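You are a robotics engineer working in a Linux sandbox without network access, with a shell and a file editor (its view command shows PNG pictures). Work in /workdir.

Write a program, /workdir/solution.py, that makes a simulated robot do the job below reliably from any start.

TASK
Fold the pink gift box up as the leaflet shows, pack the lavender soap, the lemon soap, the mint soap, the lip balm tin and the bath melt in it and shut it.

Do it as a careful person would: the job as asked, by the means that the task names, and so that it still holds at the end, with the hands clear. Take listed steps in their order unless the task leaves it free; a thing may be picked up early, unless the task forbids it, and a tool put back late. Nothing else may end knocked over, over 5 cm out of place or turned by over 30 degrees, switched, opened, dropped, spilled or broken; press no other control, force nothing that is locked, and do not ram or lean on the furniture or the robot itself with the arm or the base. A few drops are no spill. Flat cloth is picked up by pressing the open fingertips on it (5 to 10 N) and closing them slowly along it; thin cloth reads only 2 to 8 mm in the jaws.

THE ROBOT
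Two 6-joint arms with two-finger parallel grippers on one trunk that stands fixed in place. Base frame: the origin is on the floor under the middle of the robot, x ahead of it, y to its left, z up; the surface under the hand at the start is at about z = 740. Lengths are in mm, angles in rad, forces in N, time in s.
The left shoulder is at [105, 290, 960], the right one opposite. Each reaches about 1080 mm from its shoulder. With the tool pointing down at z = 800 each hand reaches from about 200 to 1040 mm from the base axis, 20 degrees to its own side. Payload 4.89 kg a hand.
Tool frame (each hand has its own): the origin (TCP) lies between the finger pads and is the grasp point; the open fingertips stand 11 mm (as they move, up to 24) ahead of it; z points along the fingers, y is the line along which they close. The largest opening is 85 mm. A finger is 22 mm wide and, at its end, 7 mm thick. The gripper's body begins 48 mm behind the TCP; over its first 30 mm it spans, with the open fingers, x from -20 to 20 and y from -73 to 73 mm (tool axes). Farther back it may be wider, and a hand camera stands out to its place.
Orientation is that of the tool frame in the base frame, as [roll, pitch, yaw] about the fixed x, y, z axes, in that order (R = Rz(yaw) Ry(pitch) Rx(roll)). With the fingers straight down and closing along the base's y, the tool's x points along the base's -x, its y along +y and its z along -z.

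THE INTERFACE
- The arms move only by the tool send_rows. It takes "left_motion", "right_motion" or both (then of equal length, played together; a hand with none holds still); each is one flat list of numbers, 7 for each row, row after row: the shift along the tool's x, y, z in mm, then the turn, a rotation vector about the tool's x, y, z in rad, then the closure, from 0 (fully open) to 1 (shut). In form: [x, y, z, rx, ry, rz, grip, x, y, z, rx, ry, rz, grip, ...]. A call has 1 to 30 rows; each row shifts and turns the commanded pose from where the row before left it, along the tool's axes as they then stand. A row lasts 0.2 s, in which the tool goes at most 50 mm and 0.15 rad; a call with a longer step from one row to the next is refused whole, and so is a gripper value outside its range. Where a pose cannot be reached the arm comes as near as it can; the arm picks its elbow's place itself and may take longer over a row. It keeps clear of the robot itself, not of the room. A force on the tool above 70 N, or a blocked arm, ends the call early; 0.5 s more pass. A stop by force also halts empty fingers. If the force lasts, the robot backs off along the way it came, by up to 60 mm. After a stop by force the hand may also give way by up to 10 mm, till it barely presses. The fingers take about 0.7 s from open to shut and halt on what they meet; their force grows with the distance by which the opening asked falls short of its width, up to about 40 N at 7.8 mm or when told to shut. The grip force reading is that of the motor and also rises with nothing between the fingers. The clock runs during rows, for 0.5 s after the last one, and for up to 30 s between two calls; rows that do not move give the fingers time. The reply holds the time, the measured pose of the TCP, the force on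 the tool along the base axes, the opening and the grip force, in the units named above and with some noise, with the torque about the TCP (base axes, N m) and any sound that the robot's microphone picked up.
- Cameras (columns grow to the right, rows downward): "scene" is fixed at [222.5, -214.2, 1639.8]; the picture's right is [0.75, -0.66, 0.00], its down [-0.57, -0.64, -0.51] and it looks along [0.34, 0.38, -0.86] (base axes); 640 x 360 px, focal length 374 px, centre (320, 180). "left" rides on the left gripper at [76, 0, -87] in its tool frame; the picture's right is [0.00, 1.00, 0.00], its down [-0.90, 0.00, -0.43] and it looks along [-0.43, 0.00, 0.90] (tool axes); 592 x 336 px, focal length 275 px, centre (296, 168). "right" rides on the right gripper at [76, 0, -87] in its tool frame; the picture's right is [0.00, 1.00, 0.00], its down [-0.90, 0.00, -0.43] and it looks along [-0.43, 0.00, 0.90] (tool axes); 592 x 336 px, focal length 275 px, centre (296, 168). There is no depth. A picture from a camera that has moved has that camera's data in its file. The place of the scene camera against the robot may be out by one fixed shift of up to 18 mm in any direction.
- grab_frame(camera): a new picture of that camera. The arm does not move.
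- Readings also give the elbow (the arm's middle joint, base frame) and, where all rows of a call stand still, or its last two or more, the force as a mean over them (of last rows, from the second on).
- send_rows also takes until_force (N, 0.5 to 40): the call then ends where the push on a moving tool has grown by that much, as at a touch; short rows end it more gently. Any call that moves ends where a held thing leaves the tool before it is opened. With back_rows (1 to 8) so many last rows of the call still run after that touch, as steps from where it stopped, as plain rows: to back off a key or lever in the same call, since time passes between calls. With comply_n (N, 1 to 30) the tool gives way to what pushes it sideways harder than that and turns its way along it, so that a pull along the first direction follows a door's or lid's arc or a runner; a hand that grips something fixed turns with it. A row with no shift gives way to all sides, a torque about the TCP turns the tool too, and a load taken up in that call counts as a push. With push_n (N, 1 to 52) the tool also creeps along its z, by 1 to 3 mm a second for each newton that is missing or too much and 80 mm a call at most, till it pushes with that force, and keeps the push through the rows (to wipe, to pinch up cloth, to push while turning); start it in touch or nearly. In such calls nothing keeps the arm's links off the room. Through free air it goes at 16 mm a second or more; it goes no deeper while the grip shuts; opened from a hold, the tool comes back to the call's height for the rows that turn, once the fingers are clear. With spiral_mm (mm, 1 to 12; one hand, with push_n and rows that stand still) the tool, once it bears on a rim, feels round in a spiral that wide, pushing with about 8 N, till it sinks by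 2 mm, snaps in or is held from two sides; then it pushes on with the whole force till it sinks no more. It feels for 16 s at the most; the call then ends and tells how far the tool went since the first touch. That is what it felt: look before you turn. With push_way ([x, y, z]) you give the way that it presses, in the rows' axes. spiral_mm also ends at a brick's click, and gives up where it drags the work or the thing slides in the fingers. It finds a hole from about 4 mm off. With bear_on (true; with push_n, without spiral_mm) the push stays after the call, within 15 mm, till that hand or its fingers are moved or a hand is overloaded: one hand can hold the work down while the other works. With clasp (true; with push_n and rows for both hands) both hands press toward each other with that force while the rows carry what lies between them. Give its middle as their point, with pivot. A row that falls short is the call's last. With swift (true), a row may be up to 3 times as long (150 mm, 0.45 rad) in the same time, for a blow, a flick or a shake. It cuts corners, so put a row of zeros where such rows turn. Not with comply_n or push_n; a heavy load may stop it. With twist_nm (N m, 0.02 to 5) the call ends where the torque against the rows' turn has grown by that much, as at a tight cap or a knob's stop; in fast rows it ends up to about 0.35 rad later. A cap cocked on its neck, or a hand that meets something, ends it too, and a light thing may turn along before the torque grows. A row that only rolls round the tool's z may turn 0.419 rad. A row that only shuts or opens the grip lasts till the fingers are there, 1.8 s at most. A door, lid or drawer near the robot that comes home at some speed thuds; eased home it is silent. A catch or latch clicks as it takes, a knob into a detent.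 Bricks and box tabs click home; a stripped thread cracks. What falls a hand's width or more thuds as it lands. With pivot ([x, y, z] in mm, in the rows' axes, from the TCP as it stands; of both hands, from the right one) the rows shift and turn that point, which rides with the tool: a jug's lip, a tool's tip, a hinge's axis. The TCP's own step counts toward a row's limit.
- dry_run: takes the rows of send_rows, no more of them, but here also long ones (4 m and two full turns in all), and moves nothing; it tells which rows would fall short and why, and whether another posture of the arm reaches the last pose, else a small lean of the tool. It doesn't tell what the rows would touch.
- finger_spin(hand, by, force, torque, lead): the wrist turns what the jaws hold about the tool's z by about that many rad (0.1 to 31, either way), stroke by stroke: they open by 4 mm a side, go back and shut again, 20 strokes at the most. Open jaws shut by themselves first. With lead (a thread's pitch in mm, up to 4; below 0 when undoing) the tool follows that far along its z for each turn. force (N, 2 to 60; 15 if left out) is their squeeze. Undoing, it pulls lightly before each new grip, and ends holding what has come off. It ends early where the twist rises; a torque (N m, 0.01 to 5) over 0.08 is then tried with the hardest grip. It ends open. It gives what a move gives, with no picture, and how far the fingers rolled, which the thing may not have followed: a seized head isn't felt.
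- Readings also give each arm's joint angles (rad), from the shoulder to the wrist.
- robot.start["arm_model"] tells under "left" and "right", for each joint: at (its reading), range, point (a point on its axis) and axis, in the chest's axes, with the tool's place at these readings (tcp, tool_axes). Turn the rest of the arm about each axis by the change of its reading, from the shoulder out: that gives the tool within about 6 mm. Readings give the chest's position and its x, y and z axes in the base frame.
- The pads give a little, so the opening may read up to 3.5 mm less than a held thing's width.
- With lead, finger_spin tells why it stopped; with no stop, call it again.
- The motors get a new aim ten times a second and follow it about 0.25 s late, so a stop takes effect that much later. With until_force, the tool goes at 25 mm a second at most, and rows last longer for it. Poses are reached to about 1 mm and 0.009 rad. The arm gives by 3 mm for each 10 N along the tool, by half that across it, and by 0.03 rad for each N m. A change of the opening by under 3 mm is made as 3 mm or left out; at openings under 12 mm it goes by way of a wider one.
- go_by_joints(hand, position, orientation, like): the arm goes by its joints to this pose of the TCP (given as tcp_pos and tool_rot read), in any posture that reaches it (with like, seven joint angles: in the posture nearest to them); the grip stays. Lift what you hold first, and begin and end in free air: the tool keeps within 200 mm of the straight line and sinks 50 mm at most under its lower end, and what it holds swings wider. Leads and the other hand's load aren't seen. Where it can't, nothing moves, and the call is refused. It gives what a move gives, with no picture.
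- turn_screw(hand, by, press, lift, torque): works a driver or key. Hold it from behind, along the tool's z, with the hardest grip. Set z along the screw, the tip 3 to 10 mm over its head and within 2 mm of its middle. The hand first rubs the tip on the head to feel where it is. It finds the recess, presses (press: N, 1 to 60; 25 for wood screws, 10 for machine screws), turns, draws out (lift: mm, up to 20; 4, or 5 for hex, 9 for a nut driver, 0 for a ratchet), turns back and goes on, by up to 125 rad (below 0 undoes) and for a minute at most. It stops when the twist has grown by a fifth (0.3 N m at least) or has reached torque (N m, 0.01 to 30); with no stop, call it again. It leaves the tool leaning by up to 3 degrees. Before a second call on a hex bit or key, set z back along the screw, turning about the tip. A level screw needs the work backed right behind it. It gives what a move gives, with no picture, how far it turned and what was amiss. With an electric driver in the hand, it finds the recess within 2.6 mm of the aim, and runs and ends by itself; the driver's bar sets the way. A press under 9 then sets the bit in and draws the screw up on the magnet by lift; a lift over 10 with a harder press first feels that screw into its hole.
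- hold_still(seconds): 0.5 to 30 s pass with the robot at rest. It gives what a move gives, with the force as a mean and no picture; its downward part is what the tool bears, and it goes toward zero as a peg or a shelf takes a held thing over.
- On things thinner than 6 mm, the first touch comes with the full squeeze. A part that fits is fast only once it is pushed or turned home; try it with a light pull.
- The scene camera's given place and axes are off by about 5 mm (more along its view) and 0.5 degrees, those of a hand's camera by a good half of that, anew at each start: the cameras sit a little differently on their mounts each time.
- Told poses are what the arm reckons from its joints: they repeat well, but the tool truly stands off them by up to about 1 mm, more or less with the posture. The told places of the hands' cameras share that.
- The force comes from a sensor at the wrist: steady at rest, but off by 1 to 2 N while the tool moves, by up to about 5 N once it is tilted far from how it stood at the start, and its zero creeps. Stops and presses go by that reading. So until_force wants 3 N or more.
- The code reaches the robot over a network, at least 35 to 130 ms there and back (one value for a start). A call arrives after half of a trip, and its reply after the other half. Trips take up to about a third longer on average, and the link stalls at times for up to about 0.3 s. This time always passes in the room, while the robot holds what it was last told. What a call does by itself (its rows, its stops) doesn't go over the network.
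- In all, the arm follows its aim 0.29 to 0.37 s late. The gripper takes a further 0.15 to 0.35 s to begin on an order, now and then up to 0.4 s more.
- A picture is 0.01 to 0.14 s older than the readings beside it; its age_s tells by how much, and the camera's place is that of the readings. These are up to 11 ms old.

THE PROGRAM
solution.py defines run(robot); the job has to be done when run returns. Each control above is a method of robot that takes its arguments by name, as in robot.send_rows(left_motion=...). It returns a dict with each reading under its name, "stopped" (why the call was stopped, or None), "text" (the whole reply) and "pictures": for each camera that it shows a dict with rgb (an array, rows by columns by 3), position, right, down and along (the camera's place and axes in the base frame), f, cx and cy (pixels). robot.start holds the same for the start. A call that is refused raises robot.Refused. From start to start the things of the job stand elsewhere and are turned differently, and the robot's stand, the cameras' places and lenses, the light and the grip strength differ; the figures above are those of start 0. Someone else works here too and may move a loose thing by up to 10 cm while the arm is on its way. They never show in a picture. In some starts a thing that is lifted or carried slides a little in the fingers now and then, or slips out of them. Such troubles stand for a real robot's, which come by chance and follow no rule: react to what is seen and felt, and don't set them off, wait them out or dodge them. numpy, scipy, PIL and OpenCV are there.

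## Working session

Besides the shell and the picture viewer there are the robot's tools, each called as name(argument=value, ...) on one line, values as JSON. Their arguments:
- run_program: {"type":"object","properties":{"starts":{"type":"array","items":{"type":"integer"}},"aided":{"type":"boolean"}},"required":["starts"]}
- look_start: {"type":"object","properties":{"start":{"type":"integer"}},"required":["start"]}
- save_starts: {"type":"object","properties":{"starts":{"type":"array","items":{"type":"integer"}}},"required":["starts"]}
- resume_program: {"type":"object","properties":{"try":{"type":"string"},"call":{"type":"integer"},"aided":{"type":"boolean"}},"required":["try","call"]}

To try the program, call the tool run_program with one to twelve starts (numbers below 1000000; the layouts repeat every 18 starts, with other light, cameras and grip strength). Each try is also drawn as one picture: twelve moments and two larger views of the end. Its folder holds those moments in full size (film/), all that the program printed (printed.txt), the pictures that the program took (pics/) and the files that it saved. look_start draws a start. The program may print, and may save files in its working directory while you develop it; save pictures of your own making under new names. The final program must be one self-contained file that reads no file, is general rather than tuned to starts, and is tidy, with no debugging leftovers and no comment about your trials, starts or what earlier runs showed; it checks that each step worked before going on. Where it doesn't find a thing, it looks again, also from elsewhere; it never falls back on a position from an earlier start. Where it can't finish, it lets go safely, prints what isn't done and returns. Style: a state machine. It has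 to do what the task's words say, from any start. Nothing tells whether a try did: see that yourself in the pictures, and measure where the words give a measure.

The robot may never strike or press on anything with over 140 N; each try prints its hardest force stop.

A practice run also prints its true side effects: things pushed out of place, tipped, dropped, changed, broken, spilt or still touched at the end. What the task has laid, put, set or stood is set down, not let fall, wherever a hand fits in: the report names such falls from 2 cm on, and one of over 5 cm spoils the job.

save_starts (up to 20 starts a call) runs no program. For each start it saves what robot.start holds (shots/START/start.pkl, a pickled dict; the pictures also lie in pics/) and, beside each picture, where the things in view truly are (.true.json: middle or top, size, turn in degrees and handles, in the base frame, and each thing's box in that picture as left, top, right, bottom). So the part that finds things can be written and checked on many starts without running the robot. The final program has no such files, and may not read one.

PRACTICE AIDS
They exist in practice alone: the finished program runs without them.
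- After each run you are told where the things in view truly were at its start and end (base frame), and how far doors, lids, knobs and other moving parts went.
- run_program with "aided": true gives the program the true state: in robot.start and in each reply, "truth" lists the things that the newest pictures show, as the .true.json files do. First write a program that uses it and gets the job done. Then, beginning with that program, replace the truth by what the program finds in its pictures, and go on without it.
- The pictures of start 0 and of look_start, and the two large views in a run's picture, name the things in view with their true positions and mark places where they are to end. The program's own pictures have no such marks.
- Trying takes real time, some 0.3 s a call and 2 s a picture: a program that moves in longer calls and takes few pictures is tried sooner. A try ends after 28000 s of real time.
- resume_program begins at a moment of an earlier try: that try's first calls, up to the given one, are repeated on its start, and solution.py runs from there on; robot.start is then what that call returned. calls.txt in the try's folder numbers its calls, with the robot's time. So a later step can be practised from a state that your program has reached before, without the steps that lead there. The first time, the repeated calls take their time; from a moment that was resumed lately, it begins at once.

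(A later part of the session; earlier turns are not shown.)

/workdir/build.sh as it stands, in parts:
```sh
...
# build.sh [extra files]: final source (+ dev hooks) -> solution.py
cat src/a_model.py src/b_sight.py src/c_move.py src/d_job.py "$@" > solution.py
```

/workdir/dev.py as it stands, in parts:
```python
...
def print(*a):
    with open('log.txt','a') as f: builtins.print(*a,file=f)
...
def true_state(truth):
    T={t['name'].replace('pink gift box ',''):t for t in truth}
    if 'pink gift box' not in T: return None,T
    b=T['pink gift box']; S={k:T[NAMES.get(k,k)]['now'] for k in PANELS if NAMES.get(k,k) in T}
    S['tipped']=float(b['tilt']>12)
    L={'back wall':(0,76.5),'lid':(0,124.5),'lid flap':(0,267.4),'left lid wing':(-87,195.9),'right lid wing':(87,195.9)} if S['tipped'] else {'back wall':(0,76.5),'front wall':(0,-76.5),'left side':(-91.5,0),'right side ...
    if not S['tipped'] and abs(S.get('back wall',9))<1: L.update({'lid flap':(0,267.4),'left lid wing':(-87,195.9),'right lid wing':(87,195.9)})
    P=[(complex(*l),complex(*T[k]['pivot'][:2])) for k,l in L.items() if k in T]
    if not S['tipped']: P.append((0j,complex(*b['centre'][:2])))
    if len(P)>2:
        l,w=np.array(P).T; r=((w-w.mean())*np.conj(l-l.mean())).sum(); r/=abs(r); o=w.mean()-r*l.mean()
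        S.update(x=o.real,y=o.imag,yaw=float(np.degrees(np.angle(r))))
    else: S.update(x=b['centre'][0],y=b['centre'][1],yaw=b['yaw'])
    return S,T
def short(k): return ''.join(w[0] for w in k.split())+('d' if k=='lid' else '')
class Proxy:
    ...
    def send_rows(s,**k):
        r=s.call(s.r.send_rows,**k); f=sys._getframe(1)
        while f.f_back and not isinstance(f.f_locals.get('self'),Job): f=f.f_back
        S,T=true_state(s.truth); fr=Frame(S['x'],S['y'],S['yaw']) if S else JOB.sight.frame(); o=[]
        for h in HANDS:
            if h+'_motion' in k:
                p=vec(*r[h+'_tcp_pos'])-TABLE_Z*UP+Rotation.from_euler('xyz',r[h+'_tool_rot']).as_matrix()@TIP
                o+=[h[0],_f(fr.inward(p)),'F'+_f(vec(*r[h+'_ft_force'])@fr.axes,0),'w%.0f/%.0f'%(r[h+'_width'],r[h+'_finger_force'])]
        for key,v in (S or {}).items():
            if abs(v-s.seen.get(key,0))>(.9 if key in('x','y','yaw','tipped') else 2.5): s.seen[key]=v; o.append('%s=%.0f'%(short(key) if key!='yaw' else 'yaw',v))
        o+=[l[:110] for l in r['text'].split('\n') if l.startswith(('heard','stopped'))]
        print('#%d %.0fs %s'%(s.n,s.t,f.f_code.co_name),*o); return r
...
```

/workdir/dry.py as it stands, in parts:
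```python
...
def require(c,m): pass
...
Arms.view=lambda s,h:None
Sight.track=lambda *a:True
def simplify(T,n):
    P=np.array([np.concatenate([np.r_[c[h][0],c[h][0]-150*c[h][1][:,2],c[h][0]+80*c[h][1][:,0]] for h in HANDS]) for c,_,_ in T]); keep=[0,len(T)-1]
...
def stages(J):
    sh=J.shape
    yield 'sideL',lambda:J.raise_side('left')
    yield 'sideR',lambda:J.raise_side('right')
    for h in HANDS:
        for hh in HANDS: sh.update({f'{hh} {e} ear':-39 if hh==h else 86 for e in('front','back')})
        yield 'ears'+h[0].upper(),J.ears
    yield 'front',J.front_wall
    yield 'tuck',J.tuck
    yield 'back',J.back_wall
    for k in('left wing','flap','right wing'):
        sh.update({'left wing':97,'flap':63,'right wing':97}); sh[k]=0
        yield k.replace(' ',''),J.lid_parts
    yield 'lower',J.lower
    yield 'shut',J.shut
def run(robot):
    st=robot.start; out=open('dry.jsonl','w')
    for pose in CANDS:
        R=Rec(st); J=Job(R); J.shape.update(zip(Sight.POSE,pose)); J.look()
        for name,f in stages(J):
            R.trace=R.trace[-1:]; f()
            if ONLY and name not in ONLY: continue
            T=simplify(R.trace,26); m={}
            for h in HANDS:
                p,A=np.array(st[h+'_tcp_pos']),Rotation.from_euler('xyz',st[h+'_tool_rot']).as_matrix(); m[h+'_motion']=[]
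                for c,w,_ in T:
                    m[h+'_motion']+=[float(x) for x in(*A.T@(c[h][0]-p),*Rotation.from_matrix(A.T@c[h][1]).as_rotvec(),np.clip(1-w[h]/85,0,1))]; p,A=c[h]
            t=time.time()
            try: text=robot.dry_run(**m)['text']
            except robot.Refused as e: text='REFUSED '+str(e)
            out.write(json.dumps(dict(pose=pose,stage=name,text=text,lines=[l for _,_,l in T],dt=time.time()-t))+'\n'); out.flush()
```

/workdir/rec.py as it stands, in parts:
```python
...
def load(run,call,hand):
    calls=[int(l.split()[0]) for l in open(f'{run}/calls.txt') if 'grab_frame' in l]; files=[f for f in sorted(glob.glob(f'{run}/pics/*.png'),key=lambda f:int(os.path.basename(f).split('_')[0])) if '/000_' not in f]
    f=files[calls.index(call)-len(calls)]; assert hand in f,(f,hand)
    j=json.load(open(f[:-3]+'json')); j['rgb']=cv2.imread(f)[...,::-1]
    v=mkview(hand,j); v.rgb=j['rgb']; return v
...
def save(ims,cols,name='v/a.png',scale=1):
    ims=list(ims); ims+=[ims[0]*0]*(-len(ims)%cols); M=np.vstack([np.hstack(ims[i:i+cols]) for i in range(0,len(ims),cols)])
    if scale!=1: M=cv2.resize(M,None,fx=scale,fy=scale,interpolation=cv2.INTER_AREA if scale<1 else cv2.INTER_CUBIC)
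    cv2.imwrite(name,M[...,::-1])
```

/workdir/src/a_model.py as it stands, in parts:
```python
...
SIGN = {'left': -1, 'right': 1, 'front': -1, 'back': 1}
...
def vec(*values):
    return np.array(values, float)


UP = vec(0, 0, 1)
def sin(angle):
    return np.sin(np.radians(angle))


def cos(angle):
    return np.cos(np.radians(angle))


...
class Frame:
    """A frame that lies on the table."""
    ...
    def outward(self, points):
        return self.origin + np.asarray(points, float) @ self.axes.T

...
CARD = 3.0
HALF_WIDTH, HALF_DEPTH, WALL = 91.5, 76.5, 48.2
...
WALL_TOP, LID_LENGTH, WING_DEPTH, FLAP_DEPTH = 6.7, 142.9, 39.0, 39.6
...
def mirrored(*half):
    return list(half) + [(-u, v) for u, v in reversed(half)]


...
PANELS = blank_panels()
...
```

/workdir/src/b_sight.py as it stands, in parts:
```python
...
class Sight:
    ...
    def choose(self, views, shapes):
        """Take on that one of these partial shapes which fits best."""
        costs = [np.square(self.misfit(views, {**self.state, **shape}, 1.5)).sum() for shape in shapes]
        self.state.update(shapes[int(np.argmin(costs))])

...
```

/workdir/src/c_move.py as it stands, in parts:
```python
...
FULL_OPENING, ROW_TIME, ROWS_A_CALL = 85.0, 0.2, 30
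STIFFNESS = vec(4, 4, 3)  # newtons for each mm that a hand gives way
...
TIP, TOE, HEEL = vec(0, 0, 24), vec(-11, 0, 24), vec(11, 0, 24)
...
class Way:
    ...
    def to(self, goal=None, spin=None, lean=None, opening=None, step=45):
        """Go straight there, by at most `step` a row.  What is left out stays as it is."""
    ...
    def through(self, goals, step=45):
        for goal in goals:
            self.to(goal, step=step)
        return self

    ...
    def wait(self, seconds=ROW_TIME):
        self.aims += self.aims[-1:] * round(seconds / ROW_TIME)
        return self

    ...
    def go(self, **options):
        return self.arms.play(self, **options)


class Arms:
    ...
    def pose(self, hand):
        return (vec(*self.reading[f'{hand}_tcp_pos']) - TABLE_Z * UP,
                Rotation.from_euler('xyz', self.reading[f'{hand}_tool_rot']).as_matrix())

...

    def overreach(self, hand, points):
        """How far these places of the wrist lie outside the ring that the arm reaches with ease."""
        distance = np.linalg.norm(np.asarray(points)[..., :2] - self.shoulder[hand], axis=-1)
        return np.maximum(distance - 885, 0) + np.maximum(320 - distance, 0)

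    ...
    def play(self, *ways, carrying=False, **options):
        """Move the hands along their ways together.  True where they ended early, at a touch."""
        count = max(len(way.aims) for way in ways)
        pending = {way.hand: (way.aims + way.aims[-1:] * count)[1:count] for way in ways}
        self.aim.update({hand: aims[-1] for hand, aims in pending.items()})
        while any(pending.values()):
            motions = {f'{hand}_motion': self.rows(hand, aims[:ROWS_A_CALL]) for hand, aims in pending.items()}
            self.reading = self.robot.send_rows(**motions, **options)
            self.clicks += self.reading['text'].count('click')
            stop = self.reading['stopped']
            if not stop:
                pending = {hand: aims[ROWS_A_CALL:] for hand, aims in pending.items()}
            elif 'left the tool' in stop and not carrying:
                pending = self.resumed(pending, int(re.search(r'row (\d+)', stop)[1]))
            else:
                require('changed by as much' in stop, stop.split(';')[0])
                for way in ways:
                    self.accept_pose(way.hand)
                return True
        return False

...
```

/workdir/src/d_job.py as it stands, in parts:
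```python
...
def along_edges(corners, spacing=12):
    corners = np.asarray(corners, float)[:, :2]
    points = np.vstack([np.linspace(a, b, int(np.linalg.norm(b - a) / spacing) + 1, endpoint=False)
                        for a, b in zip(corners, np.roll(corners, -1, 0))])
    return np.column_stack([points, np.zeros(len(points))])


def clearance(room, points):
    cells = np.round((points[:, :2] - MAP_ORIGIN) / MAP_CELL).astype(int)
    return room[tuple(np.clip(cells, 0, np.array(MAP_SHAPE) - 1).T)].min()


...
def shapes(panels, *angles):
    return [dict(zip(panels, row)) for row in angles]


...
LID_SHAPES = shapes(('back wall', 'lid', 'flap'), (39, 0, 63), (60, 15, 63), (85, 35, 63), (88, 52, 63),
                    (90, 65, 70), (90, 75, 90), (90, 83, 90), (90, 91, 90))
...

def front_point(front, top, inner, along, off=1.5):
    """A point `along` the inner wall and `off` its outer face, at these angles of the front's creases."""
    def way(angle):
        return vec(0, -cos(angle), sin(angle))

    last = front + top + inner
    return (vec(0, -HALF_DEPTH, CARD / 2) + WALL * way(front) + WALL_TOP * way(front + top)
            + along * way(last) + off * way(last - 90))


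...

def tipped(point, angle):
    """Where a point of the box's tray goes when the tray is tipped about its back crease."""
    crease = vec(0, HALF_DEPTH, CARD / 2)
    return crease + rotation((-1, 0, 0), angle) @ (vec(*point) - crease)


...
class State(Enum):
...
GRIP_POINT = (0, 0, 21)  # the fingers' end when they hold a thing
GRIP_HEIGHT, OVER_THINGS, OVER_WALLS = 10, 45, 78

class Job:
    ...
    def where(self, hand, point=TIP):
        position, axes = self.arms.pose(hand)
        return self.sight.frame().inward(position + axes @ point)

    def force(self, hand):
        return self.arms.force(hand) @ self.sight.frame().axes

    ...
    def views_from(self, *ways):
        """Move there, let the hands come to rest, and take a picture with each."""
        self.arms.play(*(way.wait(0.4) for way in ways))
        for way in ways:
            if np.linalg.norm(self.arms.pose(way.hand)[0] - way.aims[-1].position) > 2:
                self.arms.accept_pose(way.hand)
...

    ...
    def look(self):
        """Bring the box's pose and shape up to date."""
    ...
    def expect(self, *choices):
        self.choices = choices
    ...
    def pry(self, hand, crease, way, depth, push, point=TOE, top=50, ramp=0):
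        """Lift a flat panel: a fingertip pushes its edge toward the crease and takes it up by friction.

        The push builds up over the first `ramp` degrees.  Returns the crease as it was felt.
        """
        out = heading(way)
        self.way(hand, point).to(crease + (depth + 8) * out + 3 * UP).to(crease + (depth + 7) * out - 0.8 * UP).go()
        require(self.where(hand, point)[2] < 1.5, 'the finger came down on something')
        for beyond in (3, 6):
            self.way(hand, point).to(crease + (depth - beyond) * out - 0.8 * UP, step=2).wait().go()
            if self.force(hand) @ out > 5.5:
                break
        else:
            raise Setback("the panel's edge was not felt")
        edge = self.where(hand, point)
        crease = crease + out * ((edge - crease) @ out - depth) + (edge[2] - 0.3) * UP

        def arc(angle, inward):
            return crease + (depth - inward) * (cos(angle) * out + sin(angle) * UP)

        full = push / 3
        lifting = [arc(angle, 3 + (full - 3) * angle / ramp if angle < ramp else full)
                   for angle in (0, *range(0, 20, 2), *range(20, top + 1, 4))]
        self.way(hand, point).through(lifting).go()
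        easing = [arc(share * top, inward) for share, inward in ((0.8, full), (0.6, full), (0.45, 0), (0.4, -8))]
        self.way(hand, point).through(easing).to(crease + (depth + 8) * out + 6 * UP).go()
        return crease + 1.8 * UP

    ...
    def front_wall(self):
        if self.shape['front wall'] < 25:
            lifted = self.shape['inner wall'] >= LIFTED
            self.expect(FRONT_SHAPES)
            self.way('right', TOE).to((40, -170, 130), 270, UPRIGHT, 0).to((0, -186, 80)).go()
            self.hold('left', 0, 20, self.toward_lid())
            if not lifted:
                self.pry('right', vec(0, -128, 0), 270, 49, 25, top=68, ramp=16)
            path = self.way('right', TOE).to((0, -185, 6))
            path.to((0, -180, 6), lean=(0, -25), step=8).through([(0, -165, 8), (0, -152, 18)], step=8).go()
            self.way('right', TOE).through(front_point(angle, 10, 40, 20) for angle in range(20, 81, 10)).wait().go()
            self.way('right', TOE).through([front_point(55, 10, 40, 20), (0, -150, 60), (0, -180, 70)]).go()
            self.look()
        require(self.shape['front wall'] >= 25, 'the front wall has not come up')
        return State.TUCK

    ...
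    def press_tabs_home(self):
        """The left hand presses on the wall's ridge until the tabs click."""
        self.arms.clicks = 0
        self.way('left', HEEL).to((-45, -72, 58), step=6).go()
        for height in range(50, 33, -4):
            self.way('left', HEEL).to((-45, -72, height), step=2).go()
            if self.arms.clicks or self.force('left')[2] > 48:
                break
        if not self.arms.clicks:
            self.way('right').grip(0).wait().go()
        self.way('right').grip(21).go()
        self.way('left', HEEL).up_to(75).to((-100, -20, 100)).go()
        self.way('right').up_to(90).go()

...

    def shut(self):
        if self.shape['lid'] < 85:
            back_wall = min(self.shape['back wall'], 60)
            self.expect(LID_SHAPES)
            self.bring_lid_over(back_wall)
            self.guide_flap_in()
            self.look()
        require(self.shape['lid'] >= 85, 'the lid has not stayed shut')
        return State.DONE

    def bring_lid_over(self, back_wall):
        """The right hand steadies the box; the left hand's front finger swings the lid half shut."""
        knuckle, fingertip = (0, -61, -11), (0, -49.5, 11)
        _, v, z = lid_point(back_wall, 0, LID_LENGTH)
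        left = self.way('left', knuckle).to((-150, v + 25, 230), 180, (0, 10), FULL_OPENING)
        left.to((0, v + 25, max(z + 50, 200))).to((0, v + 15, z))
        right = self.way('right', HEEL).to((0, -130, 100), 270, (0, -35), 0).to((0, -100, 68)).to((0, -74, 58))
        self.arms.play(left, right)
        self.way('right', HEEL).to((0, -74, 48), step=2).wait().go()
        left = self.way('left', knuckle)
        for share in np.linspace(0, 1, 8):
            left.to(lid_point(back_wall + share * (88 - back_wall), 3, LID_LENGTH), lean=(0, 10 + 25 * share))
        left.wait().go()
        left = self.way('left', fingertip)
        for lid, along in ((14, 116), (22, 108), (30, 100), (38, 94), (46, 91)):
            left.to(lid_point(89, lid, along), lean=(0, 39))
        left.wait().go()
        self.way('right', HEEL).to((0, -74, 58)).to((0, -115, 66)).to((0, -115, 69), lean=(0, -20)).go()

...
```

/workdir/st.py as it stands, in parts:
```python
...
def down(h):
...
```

```bash
cd /workdir && cat > ed.py <<'E'
def sub(f,a,b,n=1):
    f=f if '.' in f else {'a':'src/a_model.py','b':'src/b_sight.py','c':'src/c_move.py','d':'src/d_job.py'}[f]
    s=open(f).read(); assert s.count(a)>=1,(f,a); assert n==0 or s.count(a)==n,(f,a,s.count(a)); open(f,'w').write(s.replace(a,b))
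def between(f,a,b,new):
    f=f if '.' in f else {'a':'src/a_model.py','b':'src/b_sight.py','c':'src/c_move.py','d':'src/d_job.py'}[f]
    s=open(f).read(); assert s.count(a)==1,(a,s.count(a)); i=s.index(a); j=s.index(b,i+1); open(f,'w').write(s[:i]+new+s[j:])
E
python3 - <<'E'
from ed import *
between('d','def front_point(','def tipped(','''def along_panels(end, *links, off=CARD / 2):
    """A point `off` the outer face of a row of panels, each (angle, length), at this end of the base."""
    def way(angle):
        return vec(0, SIGN[end] * cos(angle), sin(angle))

    angles = np.cumsum([angle for angle, _ in links])
    return (vec(0, SIGN[end] * HALF_DEPTH, CARD / 2) + off * way(angles[-1] - 90)
            + sum(length * way(angle) for angle, (_, length) in zip(angles, links)))


def front_point(front, top, inner, along, off=CARD / 2):
    return along_panels('front', (front, WALL), (top, WALL_TOP), (inner, along), off=off)


def lid_point(back, lid, along):
    return along_panels('back', (back, WALL), (lid, along))


def flap_point(lid, flap, along):
    return along_panels('back', (90, WALL), (lid, LID_LENGTH), (flap, along))


''')
between('d','    def shut(self):','    def bring_lid_over','''    def shut(self):
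        if self.shape['lid'] < 85:
            require(self.shape['lid'] < 25, 'the lid has sprung open again')
            back_wall = self.shape['back wall']
            self.expect(LID_SHAPES)
            self.bring_lid_over(back_wall)
            require(any(self.guide_flap_in() for _ in range(3)), 'the flap does not go in')
            for angles in ((82, 85), (87, 89), (90.5,)):
                self.rock_lid(*angles).go()
            self.way('left', REAR_FINGERTIP).to((0, 84, 40)).to((0, 90, 90)).go()
            self.look()
        require(self.shape['lid'] >= 85, 'the lid has not stayed shut')
        return State.DONE

''')
between('d',"        self.way('right', HEEL).to((0, -74, 58)).to((0, -115, 66))",'def run(robot)','''        self.way('right', HEEL).to((0, -74, 58)).to((0, -125, 66)).go()
        self.way('left', REAR_FINGERTIP).through([(0, 87, 45), (0, 84, 38)], step=6).go()

    def rock_lid(self, *angles):
        """With one fingertip behind the back wall, the open left hand leans so that the other holds the lid."""
        path = self.way('left', REAR_FINGERTIP)
        for lid in np.array(angles) + 2.5:  # the fingers give a little
            lean = np.degrees(np.arccos((3.5 * cos(lid) - 14.5 * sin(lid) - 1.5) / FULL_OPENING)) - lid
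            path.to((0, 80, 35), lean=(0, lean))
        return path.wait()

    def guide_flap_in(self):
        """The right hand holds the flap in while the lid comes down.  True where it is behind the front wall."""
        self.rock_lid(58, 61).go()
        right = self.way('right', TOE).to((0, -115, 135), 270, (0, -20), 0)
        right.through(flap_point(61, flap, 28) for flap in range(20, 121, 10)).wait().go()
        steps = [(lid, np.interp(lid, (61, 73, 79), (181, 190, 177)) - lid, np.interp(lid, (73, 79), (28, 17)))
                 for lid in np.arange(62, 79.5, 1.0)]
        self.arms.play(self.rock_lid(*(lid for lid, _, _ in steps)),
                       self.way('right', TOE).through(flap_point(*step) for step in steps))
        self.way('right', TOE).to((0, -85, 64)).to((0, -120, 100)).go()
        views = self.views_from(self.way('right').to((70, -110, 130), 360, (10, 0), FULL_OPENING))
        self.sight.choose(views, shapes(('lid', 'flap'), (76, 35), (79, 97)))
        return self.shape['flap'] > 90


''')
sub('d',"GRIP_HEIGHT, OVER_THINGS","REAR_FINGERTIP = (0, 42.5, 11)  # the inner edge of one finger's end when the hand is open\nGRIP_HEIGHT, OVER_THINGS")
sub('d',"""            path = self.way('right', TOE).to((0, -185, 6))
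            path.to((0, -180, 6), lean=(0, -25), step=8).through([(0, -165, 8), (0, -152, 18)], step=8).go()""","""            path = self.way('right', TOE).to((0, -185, 10.5))
            path.to((0, -180, 10.5), lean=(0, -25), step=8).through([(0, -163, 10.5), (0, -152, 18)], step=8).go()""")
sub('d',"""        self.way(hand, point).to(crease + (depth + 8) * out + 3 * UP).to(crease + (depth + 7) * out - 0.8 * UP).go()
        require(self.where(hand, point)[2] < 1.5, 'the finger came down on something')
        for beyond in (3, 6):
            self.way(hand, point).to(crease + (depth - beyond) * out - 0.8 * UP, step=2).wait().go()
""","""        self.way(hand, point).to(crease + (depth + 8) * out + 3 * UP).to(crease + (depth + 7) * out - 0.8 * UP).go()
        require(self.where(hand, point)[2] < 1.5, 'the finger came down on something')
        grazing = (max(0, self.force(hand)[2] - 2) / STIFFNESS[2] - 0.8) * UP
        for beyond in (3, 6):
            self.way(hand, point).to(crease + (depth - beyond) * out + grazing, step=2).wait().go()
""")
sub('d',"self.force('left')[2] > 48:","self.force('left')[2] > 54:")
sub('d',"for height in range(50, 33, -4):","for height in range(50, 29, -4):")
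sub('c',"""            if not stop:
                pending = {hand: aims[ROWS_A_CALL:] for hand, aims in pending.items()}
""","""            if not stop:
                require(all(map(self.has_followed, pending)), 'an arm could not reach')
                pending = {hand: aims[ROWS_A_CALL:] for hand, aims in pending.items()}
""")
sub('c',"""    def overreach(self""","""    def has_followed(self, hand):
        \"\"\"Whether the hand is where it was sent, but for what it gives way under load.\"\"\"
        give = np.linalg.norm(self.force(hand)) / STIFFNESS.min()
        return np.linalg.norm(self.pose(hand)[0] - self.sent[hand].position) < 10 + give

    def overreach(self""")
sub('dev.py',"l.startswith(('heard','stopped'))]","l.startswith(('heard','stopped')) or 'short' in l or 'reach' in l]")
sub('dev.py',"    if len(P)>2:","    if S['tipped'] and len(P)<3: return None,T\n    if len(P)>2:")
sub('dry.py',"Sight.track=lambda *a:True","Sight.track=lambda *a:True\nSight.choose=lambda s,v,o:s.state.update(o[-1])")
sub('dry.py',"    for pose in CANDS:","    bx=[t['centre'][0] for t in st['truth'] if t['name']=='pink gift box'][0]\n    for pose in CANDS[min(CANDS,key=lambda k:abs(k-bx))]:")
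sub('dry.py',"    yield 'sideL'","    sh.update(dict.fromkeys(PANELS,0.))\n    yield 'sideL'")
E
cat > cfg.py <<'E'
ONLY=None
CANDS={k:[(x,y,w) for y in range(100,341,40) for w in (-100,-85,-70,-55,-40)] for k,x in ((579,440),(439,480),(477,520),(490,560))}
E
./build.sh dry.py cfg.py; python3 - <<'E'
import pickle,solution
class R:
    start=pickle.load(open('shots/0/start.pkl','rb')); Refused=KeyError
    start['truth']=[dict(name='pink gift box',centre=[579])]
    def dry_run(s,**k): return {'text':str(len(k['left_motion'])//7)}
solution.CANDS[579]=solution.CANDS[579][:2]
solution.run(R())
E
wc -l dry.jsonl
```

```text
24 dry.jsonl
```

run_program(starts=[0,1,2,5], aided=true)

```text
start 0: the program ran to its end; ended at 64 s after 420 calls; force stops 0; side effects: none; picture: runs/029_start0/film.png
truly, at the start (base frame, mm): pink gift box middle [579.0, 308.0, 741.0], turned -38.0 degrees; lavender soap middle [619.0, -43.0, 753.0], turned 123.0 degrees; pink gift box inside top [580.0, 309.0, 743.0], turned -38.0 degrees; lemon soap middle [575.0, 26.0, 753.0], turned 123.0 degrees; mint soap middle [565.0, -77.0, 753.0], turned 123.0 degrees; lip balm tin middle [519.0, -8.0, 753.0], turned 123.0 degrees; bath melt middle [490.0, -78.0, 753.0], turned 123.0 degrees; pink gift box left lid wing middle [619.0, 530.0, 741.0], turned to 0.0 degrees (shut 90.0, open 0.0); pink gift box left back ear middle [549.0, 458.0, 741.0], turned to 0.0 degrees (shut 90.0, open 0.0); pink gift box lid middle [700.0, 463.0, 741.0], turned to 0.0 degrees (shut 90.0, open 0.0); pink gift box back wall middle [641.0, 387.0, 741.0], turned to -0.0 degrees (shut 90.0, open 0.0); pink gift box lid flap middle [756.0, 534.0, 741.0], turned to 0.0 degrees (shut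 90.0, open 0.0); pink gift box left side middle [488.0, 379.0, 741.0], turned to 0.0 degrees (shut 90.0, open 0.0); white treat tray middle [544.0, -43.0, 747.0], turned 123.0 degrees; pink gift box right lid wing middle [784.0, 400.0, 741.0], turned to 0.0 degrees (shut 90.0, open 0.0); pink gift box right back ear middle [731.0, 316.0, 741.0], turned to 0.0 degrees (shut 90.0, open 0.0)
truly, at the end (base frame, mm): pink gift box middle [579.0, 308.0, 741.0], turned -38.0 degrees; lavender soap middle [619.0, -43.0, 753.0], turned 123.0 degrees; pink gift box inside top [580.0, 309.0, 743.0], turned -38.0 degrees; lemon soap middle [575.0, 26.0, 753.0], turned 123.0 degrees; mint soap middle [565.0, -77.0, 753.0], turned 123.0 degrees; lip balm tin middle [519.0, -8.0, 753.0], turned 123.0 degrees; bath melt middle [490.0, -78.0, 753.0], turned 123.0 degrees; pink gift box left lid wing middle [619.0, 530.0, 741.0], turned to 0.0 degrees (shut 90.0, open 0.0); pink gift box left back ear middle [549.0, 458.0, 741.0], turned to 0.0 degrees (shut 90.0, open 0.0); pink gift box lid middle [700.0, 463.0, 741.0], turned to 0.0 degrees (shut 90.0, open 0.0); pink gift box back wall middle [641.0, 387.0, 741.0], turned to -0.0 degrees (shut 90.0, open 0.0); pink gift box lid flap middle [756.0, 534.0, 741.0], turned to 0.0 degrees (shut 90.0, open 0.0); pink gift box left side middle [488.0, 379.0, 741.0], turned to 0.0 degrees (shut 90.0, open 0.0); white treat tray middle [544.0, -43.0, 747.0], turned 123.0 degrees; pink gift box right lid wing middle [784.0, 400.0, 741.0], turned to 0.0 degrees (shut 90.0, open 0.0); pink gift box right back ear middle [731.0, 316.0, 741.0], turned to 0.0 degrees (shut 90.0, open 0.0)
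truly, parts that move: pink gift box left lid wing turns from 90 (shut) to 0 (open) degrees: 0 at the start, 0 to 0 on the way, 0 at the end; pink gift box left back ear turns from 90 (shut) to 0 (open) degrees: 0 at the start, 0 to 0 on the way, 0 at the end; pink gift box lid turns from 90 (shut) to 0 (open) degrees: 0 at the start, 0 to 0 on the way, 0 at the end; pink gift box back wall turns from 90 (shut) to 0 (open) degrees: -0 at the start, -0 to -0 on the way, -0 at the end; pink gift box lid flap turns from 90 (shut) to 0 (open) degrees: 0 at the start, 0 to 0 on the way, 0 at the end; pink gift box left side turns from 90 (shut) to 0 (open) degrees: 0 at the start, 0 to 0 on the way, 0 at the end; pink gift box right lid wing turns from 90 (shut) to 0 (open) degrees: 0 at the start, 0 to 0 on the way, 0 at the end; pink gift box right back ear turns from 90 (shut) to 0 (open) degrees: 0 at the start, 0 to 0 on the way, 0 at the end

start 1: the program ran to its end; ended at 43 s after 420 calls; force stops 0; side effects: none; picture: runs/029_start1/film.png
truly, at the start (base frame, mm): pink gift box middle [439.0, 111.0, 741.0], turned -75.0 degrees; lavender soap middle [430.0, -253.0, 753.0], turned 78.0 degrees; pink gift box inside top [441.0, 111.0, 743.0], turned -75.0 degrees; lemon soap middle [448.0, -173.0, 753.0], turned 78.0 degrees; mint soap middle [367.0, -240.0, 753.0], turned 78.0 degrees; lip balm tin middle [383.0, -158.0, 753.0], turned 78.0 degrees; bath melt middle [313.0, -187.0, 753.0], turned 78.0 degrees; yellow towel middle [574.0, -474.0, 765.0], its own corners [[614.0, -414.0, 747.0], [674.0, -547.0, 757.0], [571.0, -516.0, 813.0], [490.0, -414.0, 747.0]], 30% lying open; small towel tub middle [600.0, -475.0,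 762.0], turned -90.0 degrees; pink gift box back wall middle [536.0, 138.0, 741.0], turned to -0.0 degrees (shut 90.0, open 0.0); pink gift box lid middle [629.0, 163.0, 741.0], turned to 0.0 degrees (shut 90.0, open 0.0); pink gift box left back ear middle [505.0, 249.0, 741.0], turned to 0.0 degrees (shut 90.0, open 0.0); pink gift box right back ear middle [567.0, 26.0, 741.0], turned to 0.0 degrees (shut 90.0, open 0.0); pink gift box left lid wing middle [603.0, 265.0, 741.0], turned to 0.0 degrees (shut 90.0, open 0.0); pink gift box right lid wing middle [659.0, 62.0, 741.0], turned to 0.0 degrees (shut 90.0, open 0.0); pink gift box left side middle [409.0, 222.0, 741.0], turned to 0.0 degrees (shut 90.0, open 0.0)
truly, at the end (base frame, mm): pink gift box middle [439.0, 111.0, 741.0], turned -75.0 degrees; lavender soap middle [430.0, -253.0, 753.0], turned 78.0 degrees; pink gift box inside top [441.0, 111.0, 743.0], turned -75.0 degrees; lemon soap middle [448.0, -173.0, 753.0], turned 78.0 degrees; mint soap middle [367.0, -240.0, 753.0], turned 78.0 degrees; lip balm tin middle [383.0, -158.0, 753.0], turned 78.0 degrees; bath melt middle [313.0, -187.0, 753.0], turned 78.0 degrees; yellow towel middle [574.0, -474.0, 765.0], its own corners [[614.0, -414.0, 747.0], [674.0, -547.0, 757.0], [571.0, -516.0, 813.0], [490.0, -414.0, 747.0]], 30% lying open; small towel tub middle [600.0, -475.0, 762.0], turned -90.0 degrees; pink gift box back wall middle [536.0, 138.0, 741.0], turned to -0.0 degrees (shut 90.0, open 0.0); pink gift box lid middle [629.0, 163.0, 741.0], turned to 0.0 degrees (shut 90.0, open 0.0); pink gift box left back ear middle [505.0, 249.0, 741.0], turned to 0.0 degrees (shut 90.0, open 0.0); pink gift box right back ear middle [567.0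, 26.0, 741.0], turned to 0.0 degrees (shut 90.0, open 0.0); pink gift box left lid wing middle [603.0, 265.0, 741.0], turned to 0.0 degrees (shut 90.0, open 0.0); pink gift box right lid wing middle [659.0, 62.0, 741.0], turned to 0.0 degrees (shut 90.0, open 0.0); pink gift box left side middle [409.0, 222.0, 741.0], turned to 0.0 degrees (shut 90.0, open 0.0)
truly, parts that move: pink gift box back wall turns from 90 (shut) to 0 (open) degrees: -0 at the start, -0 to -0 on the way, -0 at the end; pink gift box lid turns from 90 (shut) to 0 (open) degrees: 0 at the start, 0 to 0 on the way, 0 at the end; pink gift box left back ear turns from 90 (shut) to 0 (open) degrees: 0 at the start, 0 to 0 on the way, 0 at the end; pink gift box right back ear turns from 90 (shut) to 0 (open) degrees: 0 at the start, 0 to 0 on the way, 0 at the end; pink gift box left lid wing turns from 90 (shut) to 0 (open) degrees: 0 at the start, 0 to 0 on the way, 0 at the end; pink gift box right lid wing turns from 90 (shut) to 0 (open) degrees: 0 at the start, 0 to 0 on the way, 0 at the end; pink gift box left side turns from 90 (shut) to 0 (open) degrees: 0 at the start, 0 to 0 on the way, 0 at the end

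start 2: the program ran to its end; ended at 84 s after 420 calls; force stops 0; side effects: none; picture: runs/029_start2/film.png
truly, at the start (base frame, mm): pink gift box middle [477.0, 178.0, 741.0], turned -69.0 degrees; pink gift box inside top [479.0, 178.0, 743.0], turned -69.0 degrees; lemon soap middle [484.0, -163.0, 753.0], turned 95.0 degrees; lip balm tin middle [418.0, -168.0, 753.0], turned 95.0 degrees; pink gift box lid middle [660.0, 249.0, 741.0], turned to 0.0 degrees (shut 90.0, open 0.0); pink gift box back wall middle [571.0, 214.0, 741.0], turned to -0.0 degrees (shut 90.0, open 0.0); pink gift box right lid wing middle [701.0, 152.0, 741.0], turned to 0.0 degrees (shut 90.0, open 0.0); pink gift box left lid wing middle [624.0, 348.0, 741.0], turned to 0.0 degrees (shut 90.0, open 0.0); pink gift box lid flap middle [745.0, 282.0, 741.0], turned to 0.0 degrees (shut 90.0, open 0.0); pink gift box right back ear middle [613.0, 107.0, 741.0], turned to 0.0 degrees (shut 90.0, open 0.0); pink gift box left back ear middle [528.0, 322.0, 741.0], turned to 0.0 degrees (shut 90.0, open 0.0); yellow towel middle [624.0, -524.0, 765.0], its own corners [[664.0, -465.0, 747.0], [724.0, -597.0, 757.0], [620.0, -567.0, 813.0], [540.0, -465.0, 747.0]], 30% lying open; small towel tub middle [650.0, -525.0, 762.0], turned -90.0 degrees; gift box leaflet middle [914.0, 160.0, 873.0], turned -93.0 degrees; pink gift box right side middle [519.0, 70.0, 741.0], turned to 0.0 degrees (shut 90.0, open 0.0); pink gift box left side middle [435.0, 285.0, 741.0], turned to 0.0 degrees (shut 90.0, open 0.0)
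truly, at the end (base frame, mm): pink gift box middle [477.0, 178.0, 741.0], turned -69.0 degrees; pink gift box inside top [479.0, 178.0, 743.0], turned -69.0 degrees; lemon soap middle [484.0, -163.0, 753.0], turned 95.0 degrees; lip balm tin middle [418.0, -168.0, 753.0], turned 95.0 degrees; pink gift box lid middle [660.0, 249.0, 741.0], turned to 0.0 degrees (shut 90.0, open 0.0); pink gift box back wall middle [571.0, 214.0, 741.0], turned to -0.0 degrees (shut 90.0, open 0.0); pink gift box right lid wing middle [701.0, 152.0, 741.0], turned to 0.0 degrees (shut 90.0, open 0.0); pink gift box left lid wing middle [624.0, 348.0, 741.0], turned to 0.0 degrees (shut 90.0, open 0.0); pink gift box lid flap middle [745.0, 282.0, 741.0], turned to 0.0 degrees (shut 90.0, open 0.0); pink gift box right back ear middle [613.0, 107.0, 741.0], turned to 0.0 degrees (shut 90.0, open 0.0); pink gift box left back ear middle [528.0, 322.0, 741.0], turned to 0.0 degrees (shut 90.0, open 0.0); yellow towel middle [624.0, -524.0, 765.0], its own corners [[664.0, -465.0, 747.0], [724.0, -597.0, 757.0], [620.0, -567.0, 813.0], [540.0, -465.0, 747.0]], 30% lying open; small towel tub middle [650.0, -525.0, 762.0], turned -90.0 degrees; gift box leaflet middle [914.0, 160.0, 873.0], turned -93.0 degrees; pink gift box right side middle [519.0, 70.0, 741.0], turned to 0.0 degrees (shut 90.0, open 0.0); pink gift box left side middle [435.0, 285.0, 741.0], turned to 0.0 degrees (shut 90.0, open 0.0)
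truly, parts that move: pink gift box lid turns from 90 (shut) to 0 (open) degrees: 0 at the start, 0 to 0 on the way, 0 at the end; pink gift box back wall turns from 90 (shut) to 0 (open) degrees: -0 at the start, -0 to -0 on the way, -0 at the end; pink gift box right lid wing turns from 90 (shut) to 0 (open) degrees: 0 at the start, 0 to 0 on the way, 0 at the end; pink gift box left lid wing turns from 90 (shut) to 0 (open) degrees: 0 at the start, 0 to 0 on the way, 0 at the end; pink gift box lid flap turns from 90 (shut) to 0 (open) degrees: 0 at the start, 0 to 0 on the way, 0 at the end; pink gift box right back ear turns from 90 (shut) to 0 (open) degrees: 0 at the start, 0 to 0 on the way, 0 at the end; pink gift box left back ear turns from 90 (shut) to 0 (open) degrees: 0 at the start, 0 to 0 on the way, 0 at the end; pink gift box right side turns from 90 (shut) to 0 (open) degrees: 0 at the start, 0 to 0 on the way, 0 at the end

start 5: the program ran to its end; ended at 83 s after 420 calls; force stops 0; side effects: none; picture: runs/029_start5/film.png
truly, at the start (base frame, mm): pink gift box middle [490.0, 186.0, 741.0], turned -117.0 degrees; lavender soap middle [560.0, -41.0, 753.0], turned -139.0 degrees; pink gift box inside top [492.0, 185.0, 743.0], turned -117.0 degrees; lemon soap middle [498.0, -95.0, 753.0], turned -139.0 degrees; mint soap middle [602.0, -89.0, 753.0], turned -139.0 degrees; lip balm tin middle [541.0, -145.0, 753.0], turned -139.0 degrees; bath melt middle [614.0, -163.0, 753.0], turned -139.0 degrees; pink gift box back wall middle [580.0, 140.0, 741.0], turned to -0.0 degrees (shut 90.0, open 0.0); pink gift box left side middle [542.0, 289.0, 741.0], turned to 0.0 degrees (shut 90.0, open 0.0); pink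 gift box left back ear middle [632.0, 244.0, 741.0], turned to 0.0 degrees (shut 90.0, open 0.0); pink gift box right side middle [438.0, 82.0, 741.0], turned to 0.0 degrees (shut 90.0, open 0.0); pink gift box front wall middle [400.0, 231.0, 741.0], turned to -0.0 degrees (shut 90.0, open 0.0); white treat tray middle [572.0, -115.0, 747.0], turned -139.0 degrees; pink gift box right back ear middle [528.0, 38.0, 741.0], turned to 0.0 degrees (shut 90.0, open 0.0); pink gift box lid middle [665.0, 97.0, 741.0], turned to 0.0 degrees (shut 90.0, open 0.0); pink gift box wall top middle [376.0, 243.0, 741.0], turned to -0.0 degrees (shut 90.0, open 0.0)
truly, at the end (base frame, mm): pink gift box middle [490.0, 186.0, 741.0], turned -117.0 degrees; lavender soap middle [560.0, -41.0, 753.0], turned -139.0 degrees; pink gift box inside top [492.0, 185.0, 743.0], turned -117.0 degrees; lemon soap middle [498.0, -95.0, 753.0], turned -139.0 degrees; mint soap middle [602.0, -89.0, 753.0], turned -139.0 degrees; lip balm tin middle [541.0, -145.0, 753.0], turned -139.0 degrees; bath melt middle [614.0, -163.0, 753.0], turned -139.0 degrees; pink gift box back wall middle [580.0, 140.0, 741.0], turned to -0.0 degrees (shut 90.0, open 0.0); pink gift box left side middle [542.0, 289.0, 741.0], turned to 0.0 degrees (shut 90.0, open 0.0); pink gift box left back ear middle [632.0, 244.0, 741.0], turned to 0.0 degrees (shut 90.0, open 0.0); pink gift box right side middle [438.0, 82.0, 741.0], turned to 0.0 degrees (shut 90.0, open 0.0); pink gift box front wall middle [400.0, 231.0, 741.0], turned to -0.0 degrees (shut 90.0, open 0.0); white treat tray middle [572.0, -115.0, 747.0], turned -139.0 degrees; pink gift box right back ear middle [528.0, 38.0, 741.0], turned to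 0.0 degrees (shut 90.0, open 0.0); pink gift box lid middle [665.0, 97.0, 741.0], turned to 0.0 degrees (shut 90.0, open 0.0); pink gift box wall top middle [376.0, 243.0, 741.0], turned to -0.0 degrees (shut 90.0, open 0.0)
truly, parts that move: pink gift box back wall turns from 90 (shut) to 0 (open) degrees: -0 at the start, -0 to -0 on the way, -0 at the end; pink gift box left side turns from 90 (shut) to 0 (open) degrees: 0 at the start, 0 to 0 on the way, 0 at the end; pink gift box left back ear turns from 90 (shut) to 0 (open) degrees: 0 at the start, 0 to 0 on the way, 0 at the end; pink gift box right side turns from 90 (shut) to 0 (open) degrees: 0 at the start, 0 to 0 on the way, 0 at the end; pink gift box front wall turns from 90 (shut) to 0 (open) degrees: -0 at the start, -0 to -0 on the way, -0 at the end; pink gift box right back ear turns from 90 (shut) to 0 (open) degrees: 0 at the start, 0 to 0 on the way, 0 at the end; pink gift box lid turns from 90 (shut) to 0 (open) degrees: 0 at the start, 0 to 0 on the way, 0 at the end; pink gift box wall top turns from 90 (shut) to 0 (open) degrees: -0 at the start, -0 to -0 on the way, -0 at the end
```

```bash
cd /workdir && cat > drymap.py <<'E'
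import json,glob,re,sys,collections
L=[json.loads(l) for f in glob.glob(f'runs/{sys.argv[1]}_start*/dry.jsonl') for l in open(f)]
code=dict(sideL='l',sideR='r',earsL='e',earsR='E',front='F',tuck='T',back='B',leftwing='w',flap='f',rightwing='W',lower='o',shut='S')
M=collections.defaultdict(str); why=collections.Counter()
for l in L:
    M[tuple(l['pose'])]+=''
    if l['text']!='every row is in reach':
        M[tuple(l['pose'])]+=code[l['stage']]
        for h,r,w in re.findall(r'(\w+) hand would fall short.*?\(row (\d+): ([^;(]*)',l['text']) or [('?',1,l['text'][:50])]: why[l['stage'],h,w,l['lines'][int(r)-1]]+=1
xs,ys,ws=(sorted({p[i] for p in M}) for i in range(3))
for x in xs:
    print('x',x,' '.join('%-9d'%w for w in ws))
    for y in ys: print('  ',y,' '.join('%-9s'%(M[x,y,w] or '.') for w in ws))
for k,v in sorted(why.items()):
    if v>2: print(v,*k)
E
python3 drymap.py 029
```

```text
x 440 -100      -85       -70       -55       -40      
   100 S         .         .         T         T        
   140 FS        .         T         To        T        
   180 FTS       .         To        To        To       
   220 FTS       FS        eTo       eTo       TBwfWo   
   260 FTS       eFTS      eTo       eTWo      lreETBwfWo
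   300 FTS       eFTS      eFTWoS    eTBwfWo   lreETBwfWo
   340 FTS       eFTS      eFTWS     eETBwfWo  lreETBwfWo
x 480 -100      -85       -70       -55       -40      
   100 S         .         .         .         .        
   140 FS        .         .         .         T        
   180 FTS       .         .         .         TBwfW    
   220 FTS       S         .         TWo       TBwfWo   
   260 FTS       FS        W         TBwfWo    TBwfWo   
   300 FTS       FTS       W         TBwfWo    ETBwfWo  
   340 FTS       FTWS      FBwfWS    eETBwfWo  eETBwfWo 
x 520 -100      -85       -70       -55       -40      
   100 BS        .         .         .         .        
   140 TS        .         .         .         BwfW     
   180 FTS       S         .         W         BwfW     
   220 FTS       S         W         BwfW      BwfW     
   260 FTS       FS        W         BwfW      EBwfW    
   300 FTS       FTWS      BwfW      EBwfW     ETBwfWo  
   340 FTS       FTWS      EBwfWS    EBwfW     ETBwfWo  
x 560 -100      -85       -70       -55       -40      
   100 TBS       .         .         .         BwfW     
   140 TBS       S         .         BwfW      BwfW     
   180 FTBS      S         W         BwfW      BwfW     
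   220 FTBS      S         W         BwfW      EBwfW    
   260 FTBS      FTWS      BwfW      EBwfW     EBwfW    
   300 FTS       FTWS      EBwfWS    EBwfW     EBwfW    
   340 FTWS      EFTBwfWS  EBwfWS    EBwfW     EBwfW    
6 back left joint 3 at its end  back_wall:1052
44 back right joint 3 at its end  hold:831
9 earsL left the arm would meet the robot's body fold_ear:914
5 earsL left the arm would meet the robot's body fold_ear:915
3 earsR left the arm would meet the robot's body hold:831
7 earsR right joint 3 at its end  fold_ear:913
13 earsR right joint 3 at its end  fold_ear:915
44 flap right joint 3 at its end  hold:831
8 front left the arm would meet the other arm hold:831
9 front right the arm would meet the other arm front_wall:984
17 front right the arm would meet the other arm front_wall:989
9 front right the arm would meet the other arm front_wall:991
3 front right the arm would meet the other arm views_from:786
44 leftwing right joint 3 at its end  hold:831
25 lower left the arm would meet the robot's body lower:1081
53 rightwing right joint 3 at its end  fold:875
8 rightwing right joint 3 at its end  fold:889
48 shut left the arm would meet the other arm bring_lid_over:1195
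46 shut right the arm would meet the other arm bring_lid_over:1195
3 sideL left the arm would meet the robot's body pry:846
3 sideR left the arm would meet the robot's body hold:831
33 tuck left the arm would meet the other arm hold:831
4 tuck left the arm would meet the robot's body press_tabs_home:1029
5 tuck left the arm would meet the robot's body press_tabs_home:1035
22 tuck left the arm would meet the robot's body roll_inner_wall:1021
10 tuck right the arm would meet the other arm roll_inner_wall:1015
5 tuck right the arm would meet the other arm tuck:999
```

```bash
cd /workdir && python3 - <<'E'
import pickle,numpy as np,json,glob
st=pickle.load(open('shots/0/start.pkl','rb'))
for h in ('left','right'): print({k:np.round(v,2).tolist() for k,v in st['arm_model'][h].items() if k in('range','point','axis','tcp')})
L=[json.loads(l) for f in glob.glob(f'runs/029_start*/dry.jsonl') for l in open(f)]
for l in L:
    if tuple(l['pose']) in((480,260,-70),(480,300,-70),(480,340,-70),(480,220,-55),(480,220,-85),(440,180,-70)) and l['text']!='every row is in reach': print(l['pose'],l['stage'],l['text'][:190])
E
sed -n '875p;889p;1195p;1021p;1081p' solution.py
```

```text
{'range': [[-2.97, 2.97], [-1.66, 1.95], [0.0, 0.0], [0.03, 2.86], [-1.15, 4.76], [-2.97, 2.97], [-3.05, 3.05]], 'point': [[60.0, 420.0, 0.0], [105.3, 289.6, 0.0], [105.3, 289.6, 0.0], [125.6, 435.4, 419.7], [481.7, 559.2, 312.0], [523.4, 439.2, 312.0], [617.8, 472.1, 212.0]], 'axis': [[0.0, 0.0, -1.0], [-0.33, 0.94, 0.0], [0.0, 0.0, 0.0], [-0.33, 0.94, 0.0], [0.33, -0.94, 0.0], [0.94, 0.33, -0.0], [0.0, -0.0, 1.0]], 'tcp': [617.8, 472.1, 70.0]}
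{'range': [[-2.97, 2.97], [-1.66, 1.95], [0.0, 0.0], [0.03, 2.86], [-1.15, 4.76], [-2.97, 2.97], [-3.05, 3.05]], 'point': [[60.0, -420.0, 0.0], [19.2, -288.2, 0.0], [19.2, -288.2, 0.0], [119.9, -394.1, 420.0], [487.4, -280.3, 344.4], [449.8, -159.0, 344.4], [545.4, -129.3, 244.5]], 'axis': [[0.0, 0.0, 1.0], [-0.3, 0.96, 0.0], [0.0, 0.0, 0.0], [-0.3, 0.96, 0.0], [0.3, -0.96, 0.0], [-0.96, -0.3, -0.0], [0.0, 0.0, -1.0]], 'tcp': [545.6, -129.1, 102.5]}
[480, 220, -85] shut left hand would fall short: row 3, 4 (row 3: the arm would meet the other arm; short by 6.0 mm and 0.0 rad; another posture of the arm reaches the last pose)
right hand would fall short: row
[480, 220, -55] tuck left hand would fall short: row 20, 21, 22, 23, 24 (row 20: the arm would meet the robot's body; short by 7.0 mm and 0.0 rad; another posture of the arm reaches the last pose)
[480, 220, -55] rightwing right hand would fall short: row 4, 5, 6, 7, 8, 9, 10, 12, 13, 14, 15, 16, 17, 18, 19, 20, 21 (row 4: joint 3 at its end (1 is at the shoulder); short by 18.0 mm and 0.0 rad; no clear postur
[480, 220, -55] lower left hand would fall short: row 7 (row 7: the arm would meet the robot's body; short by 23.0 mm and 0.0 rad; another posture of the arm reaches the last pose)
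[480, 260, -70] rightwing right hand would fall short: row 15, 16, 17 (row 15: joint 3 at its end (1 is at the shoulder); short by 13.0 mm and 0.0 rad; no clear posture reaches the last pose from here; it does with t
[480, 300, -70] rightwing right hand would fall short: row 4, 5, 6, 7, 8, 9, 10, 11, 12, 13, 14, 15, 16, 17, 18, 19, 20, 21, 22 (row 4: joint 3 at its end (1 is at the shoulder); short by 24.0 mm and 0.0 rad; no clea
[480, 340, -70] front right hand would fall short: row 14, 15, 16, 20, 21, 22, 23 (row 14: the arm would meet the other arm; short by 3.0 mm and 0.175 rad; no clear posture reaches the last pose from here)
[480, 340, -70] back right hand would fall short: row 3, 4, 5, 6, 7, 8, 9, 10, 11, 12, 13, 14, 15, 16, 17, 18, 19 (row 3: joint 3 at its end (1 is at the shoulder); short by 21.0 mm and 0.052 rad; no clear postu
[480, 340, -70] leftwing right hand would fall short: row 3, 4, 5, 6, 7, 8, 9, 10, 11, 12, 13, 14, 15, 16, 17, 18, 19, 20, 21, 22, 23 (row 3: joint 3 at its end (1 is at the shoulder); short by 21.0 mm and 0.052 rad
[480, 340, -70] flap right hand would fall short: row 3, 4, 5, 6, 7, 8, 9, 10, 11, 12, 13, 14, 15, 16, 17, 18, 19, 20, 21, 22 (row 3: joint 3 at its end (1 is at the shoulder); short by 21.0 mm and 0.052 rad; no
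[480, 340, -70] rightwing right hand would fall short: row 4, 5, 6, 7, 8, 9, 10, 11, 12, 13, 14, 15, 16, 17, 18, 19, 20, 21, 22 (row 4: joint 3 at its end (1 is at the shoulder); short by 75.0 mm and 0.0 rad; no clea
[480, 340, -70] shut left hand would fall short: row 13 (row 13: the arm would meet the other arm; short by 16.0 mm and 0.0 rad; another posture of the arm reaches the last pose)
right hand would fall short: row
[440, 180, -70] tuck left hand would fall short: row 20, 21, 22 (row 20: the arm would meet the robot's body; short by 5.0 mm and 0.0 rad; another posture of the arm reaches the last pose)
[440, 180, -70] lower left hand would fall short: row 7 (row 7: the arm would meet the robot's body; short by 19.0 mm and 0.0 rad; another posture of the arm reaches the last pose)
        self.way(hand, point).to(beside + 80 * UP, spin, UPRIGHT, 0).go()
        path.through(map(on_panel, np.linspace(75, fold.angle, 9))).wait(fold.seconds + ROW_TIME).go()
        self.way('left', HEEL).up_to(90).to((-45, -20, 90), 180, (-35, 0)).to((-45, -72, 75)).go()
            path.to(ridge - 2 * UP).wait().go()
        self.arms.play(left, right)
```

```bash
cd /workdir && ls rooms; for s in 0 1 2 3 4 5 6 9 10 12 14 15; do python3 -c "
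import numpy as np; np.save('rooms/$s.npy',np.load('runs/027_start$s/room.npy').astype(np.float32))"; done; ls rooms | wc -l; cat > t5.py <<'E'
from rec import *
LID=[(127,173),(127,246),(70,308)]
A={1:mirrored((88,-182),(150,-130),(178,-20),(178,20),(150,130),*LID),
   2:mirrored((15,-215),(90,-182),(97,-75),(97,125),*LID),
   3:mirrored((97,-80),(97,125),(163,190),(163,220),(127,246),(70,308),(15,345)),
   4:mirrored((110,-95),(110,125),(90,240))}
for n in range(18):
    room=np.load(f'rooms/{n}.npy').astype(np.float32); o=[]
    for g,a in A.items():
        a=along_edges(a); r=[]
        for x,yaw in ((485,-60),(485,-72),(485,-85),(470,-100)):
            ys=[y for y in range(80,400,5) if clearance(room,Frame(x,y,yaw).outward(a))>=10]
            r.append('%3d'%ys[0] if ys else '  -')
        o.append(' '.join(r))
    print('%2d'%n,' | '.join(o))
E
python3 t5.py
```

```text
0.npy
1.npy
11.npy
13.npy
16.npy
17.npy
3.npy
5.npy
6.npy
7.npy
8.npy
9.npy
18
 0 255 255 260 270 | 165 170 185 230 | 165 170 190 240 | 175 185 205 230
 1 355   -   -   - | 355   -   -   - | 355   -   -   - |  80  80  80  80
 2  95 150 160  85 |  80 150 160  80 |  80 310 390   - |  80  80  80  80
 3   -   -   -   - |   -   -   -   - |   -   -   -   - | 100  95  80  80
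 4 170 155 155 155 | 110  90  80  80 | 100 265 335 385 | 120 100  90  85
 5 190 190 185 195 |  95 105 115 140 |  95 105 115 170 | 110 115 130 155
 6 125 110 110 110 |  80  80  80  80 |  80  80  80  80 |  80  80  80  80
 7  80 290  80  80 |  80 290  80  80 | 205 290 345 390 |  80  80  80  80
 8 135 135 130 140 |  80  80  80 100 |  80  80  85 130 |  80  80  80 100
 9 240 225 230 225 | 180 155 145 150 | 170 370   - 360 | 190 170 160 165
10  85  80  80  80 |  80  80  80  80 | 285 365   -   - |  80  80  80  80
11 180 170 165 165 | 115  95  90  90 | 115 245 330 360 | 130 110 100 100
12 290 345 390   - | 290 345 390   - | 330 355 390   - |  80  80  80  80
13 350   - 200 200 | 155 140 195 120 | 385   -   -   - | 165 150 140 135
14 250 240 240 240 | 205 170 160 165 | 180 265   - 160 | 200 185 175 175
15  90  85  85  80 |  80  80  80  80 |  80  80  80 115 |  80  80  80  80
16 305 310 285 285 | 250 310 210 210 | 235   -   -   - | 250 245 225 220
17 345   -   -   - | 345   -   -   - | 345   -   -   - |  80  80  80  80
```

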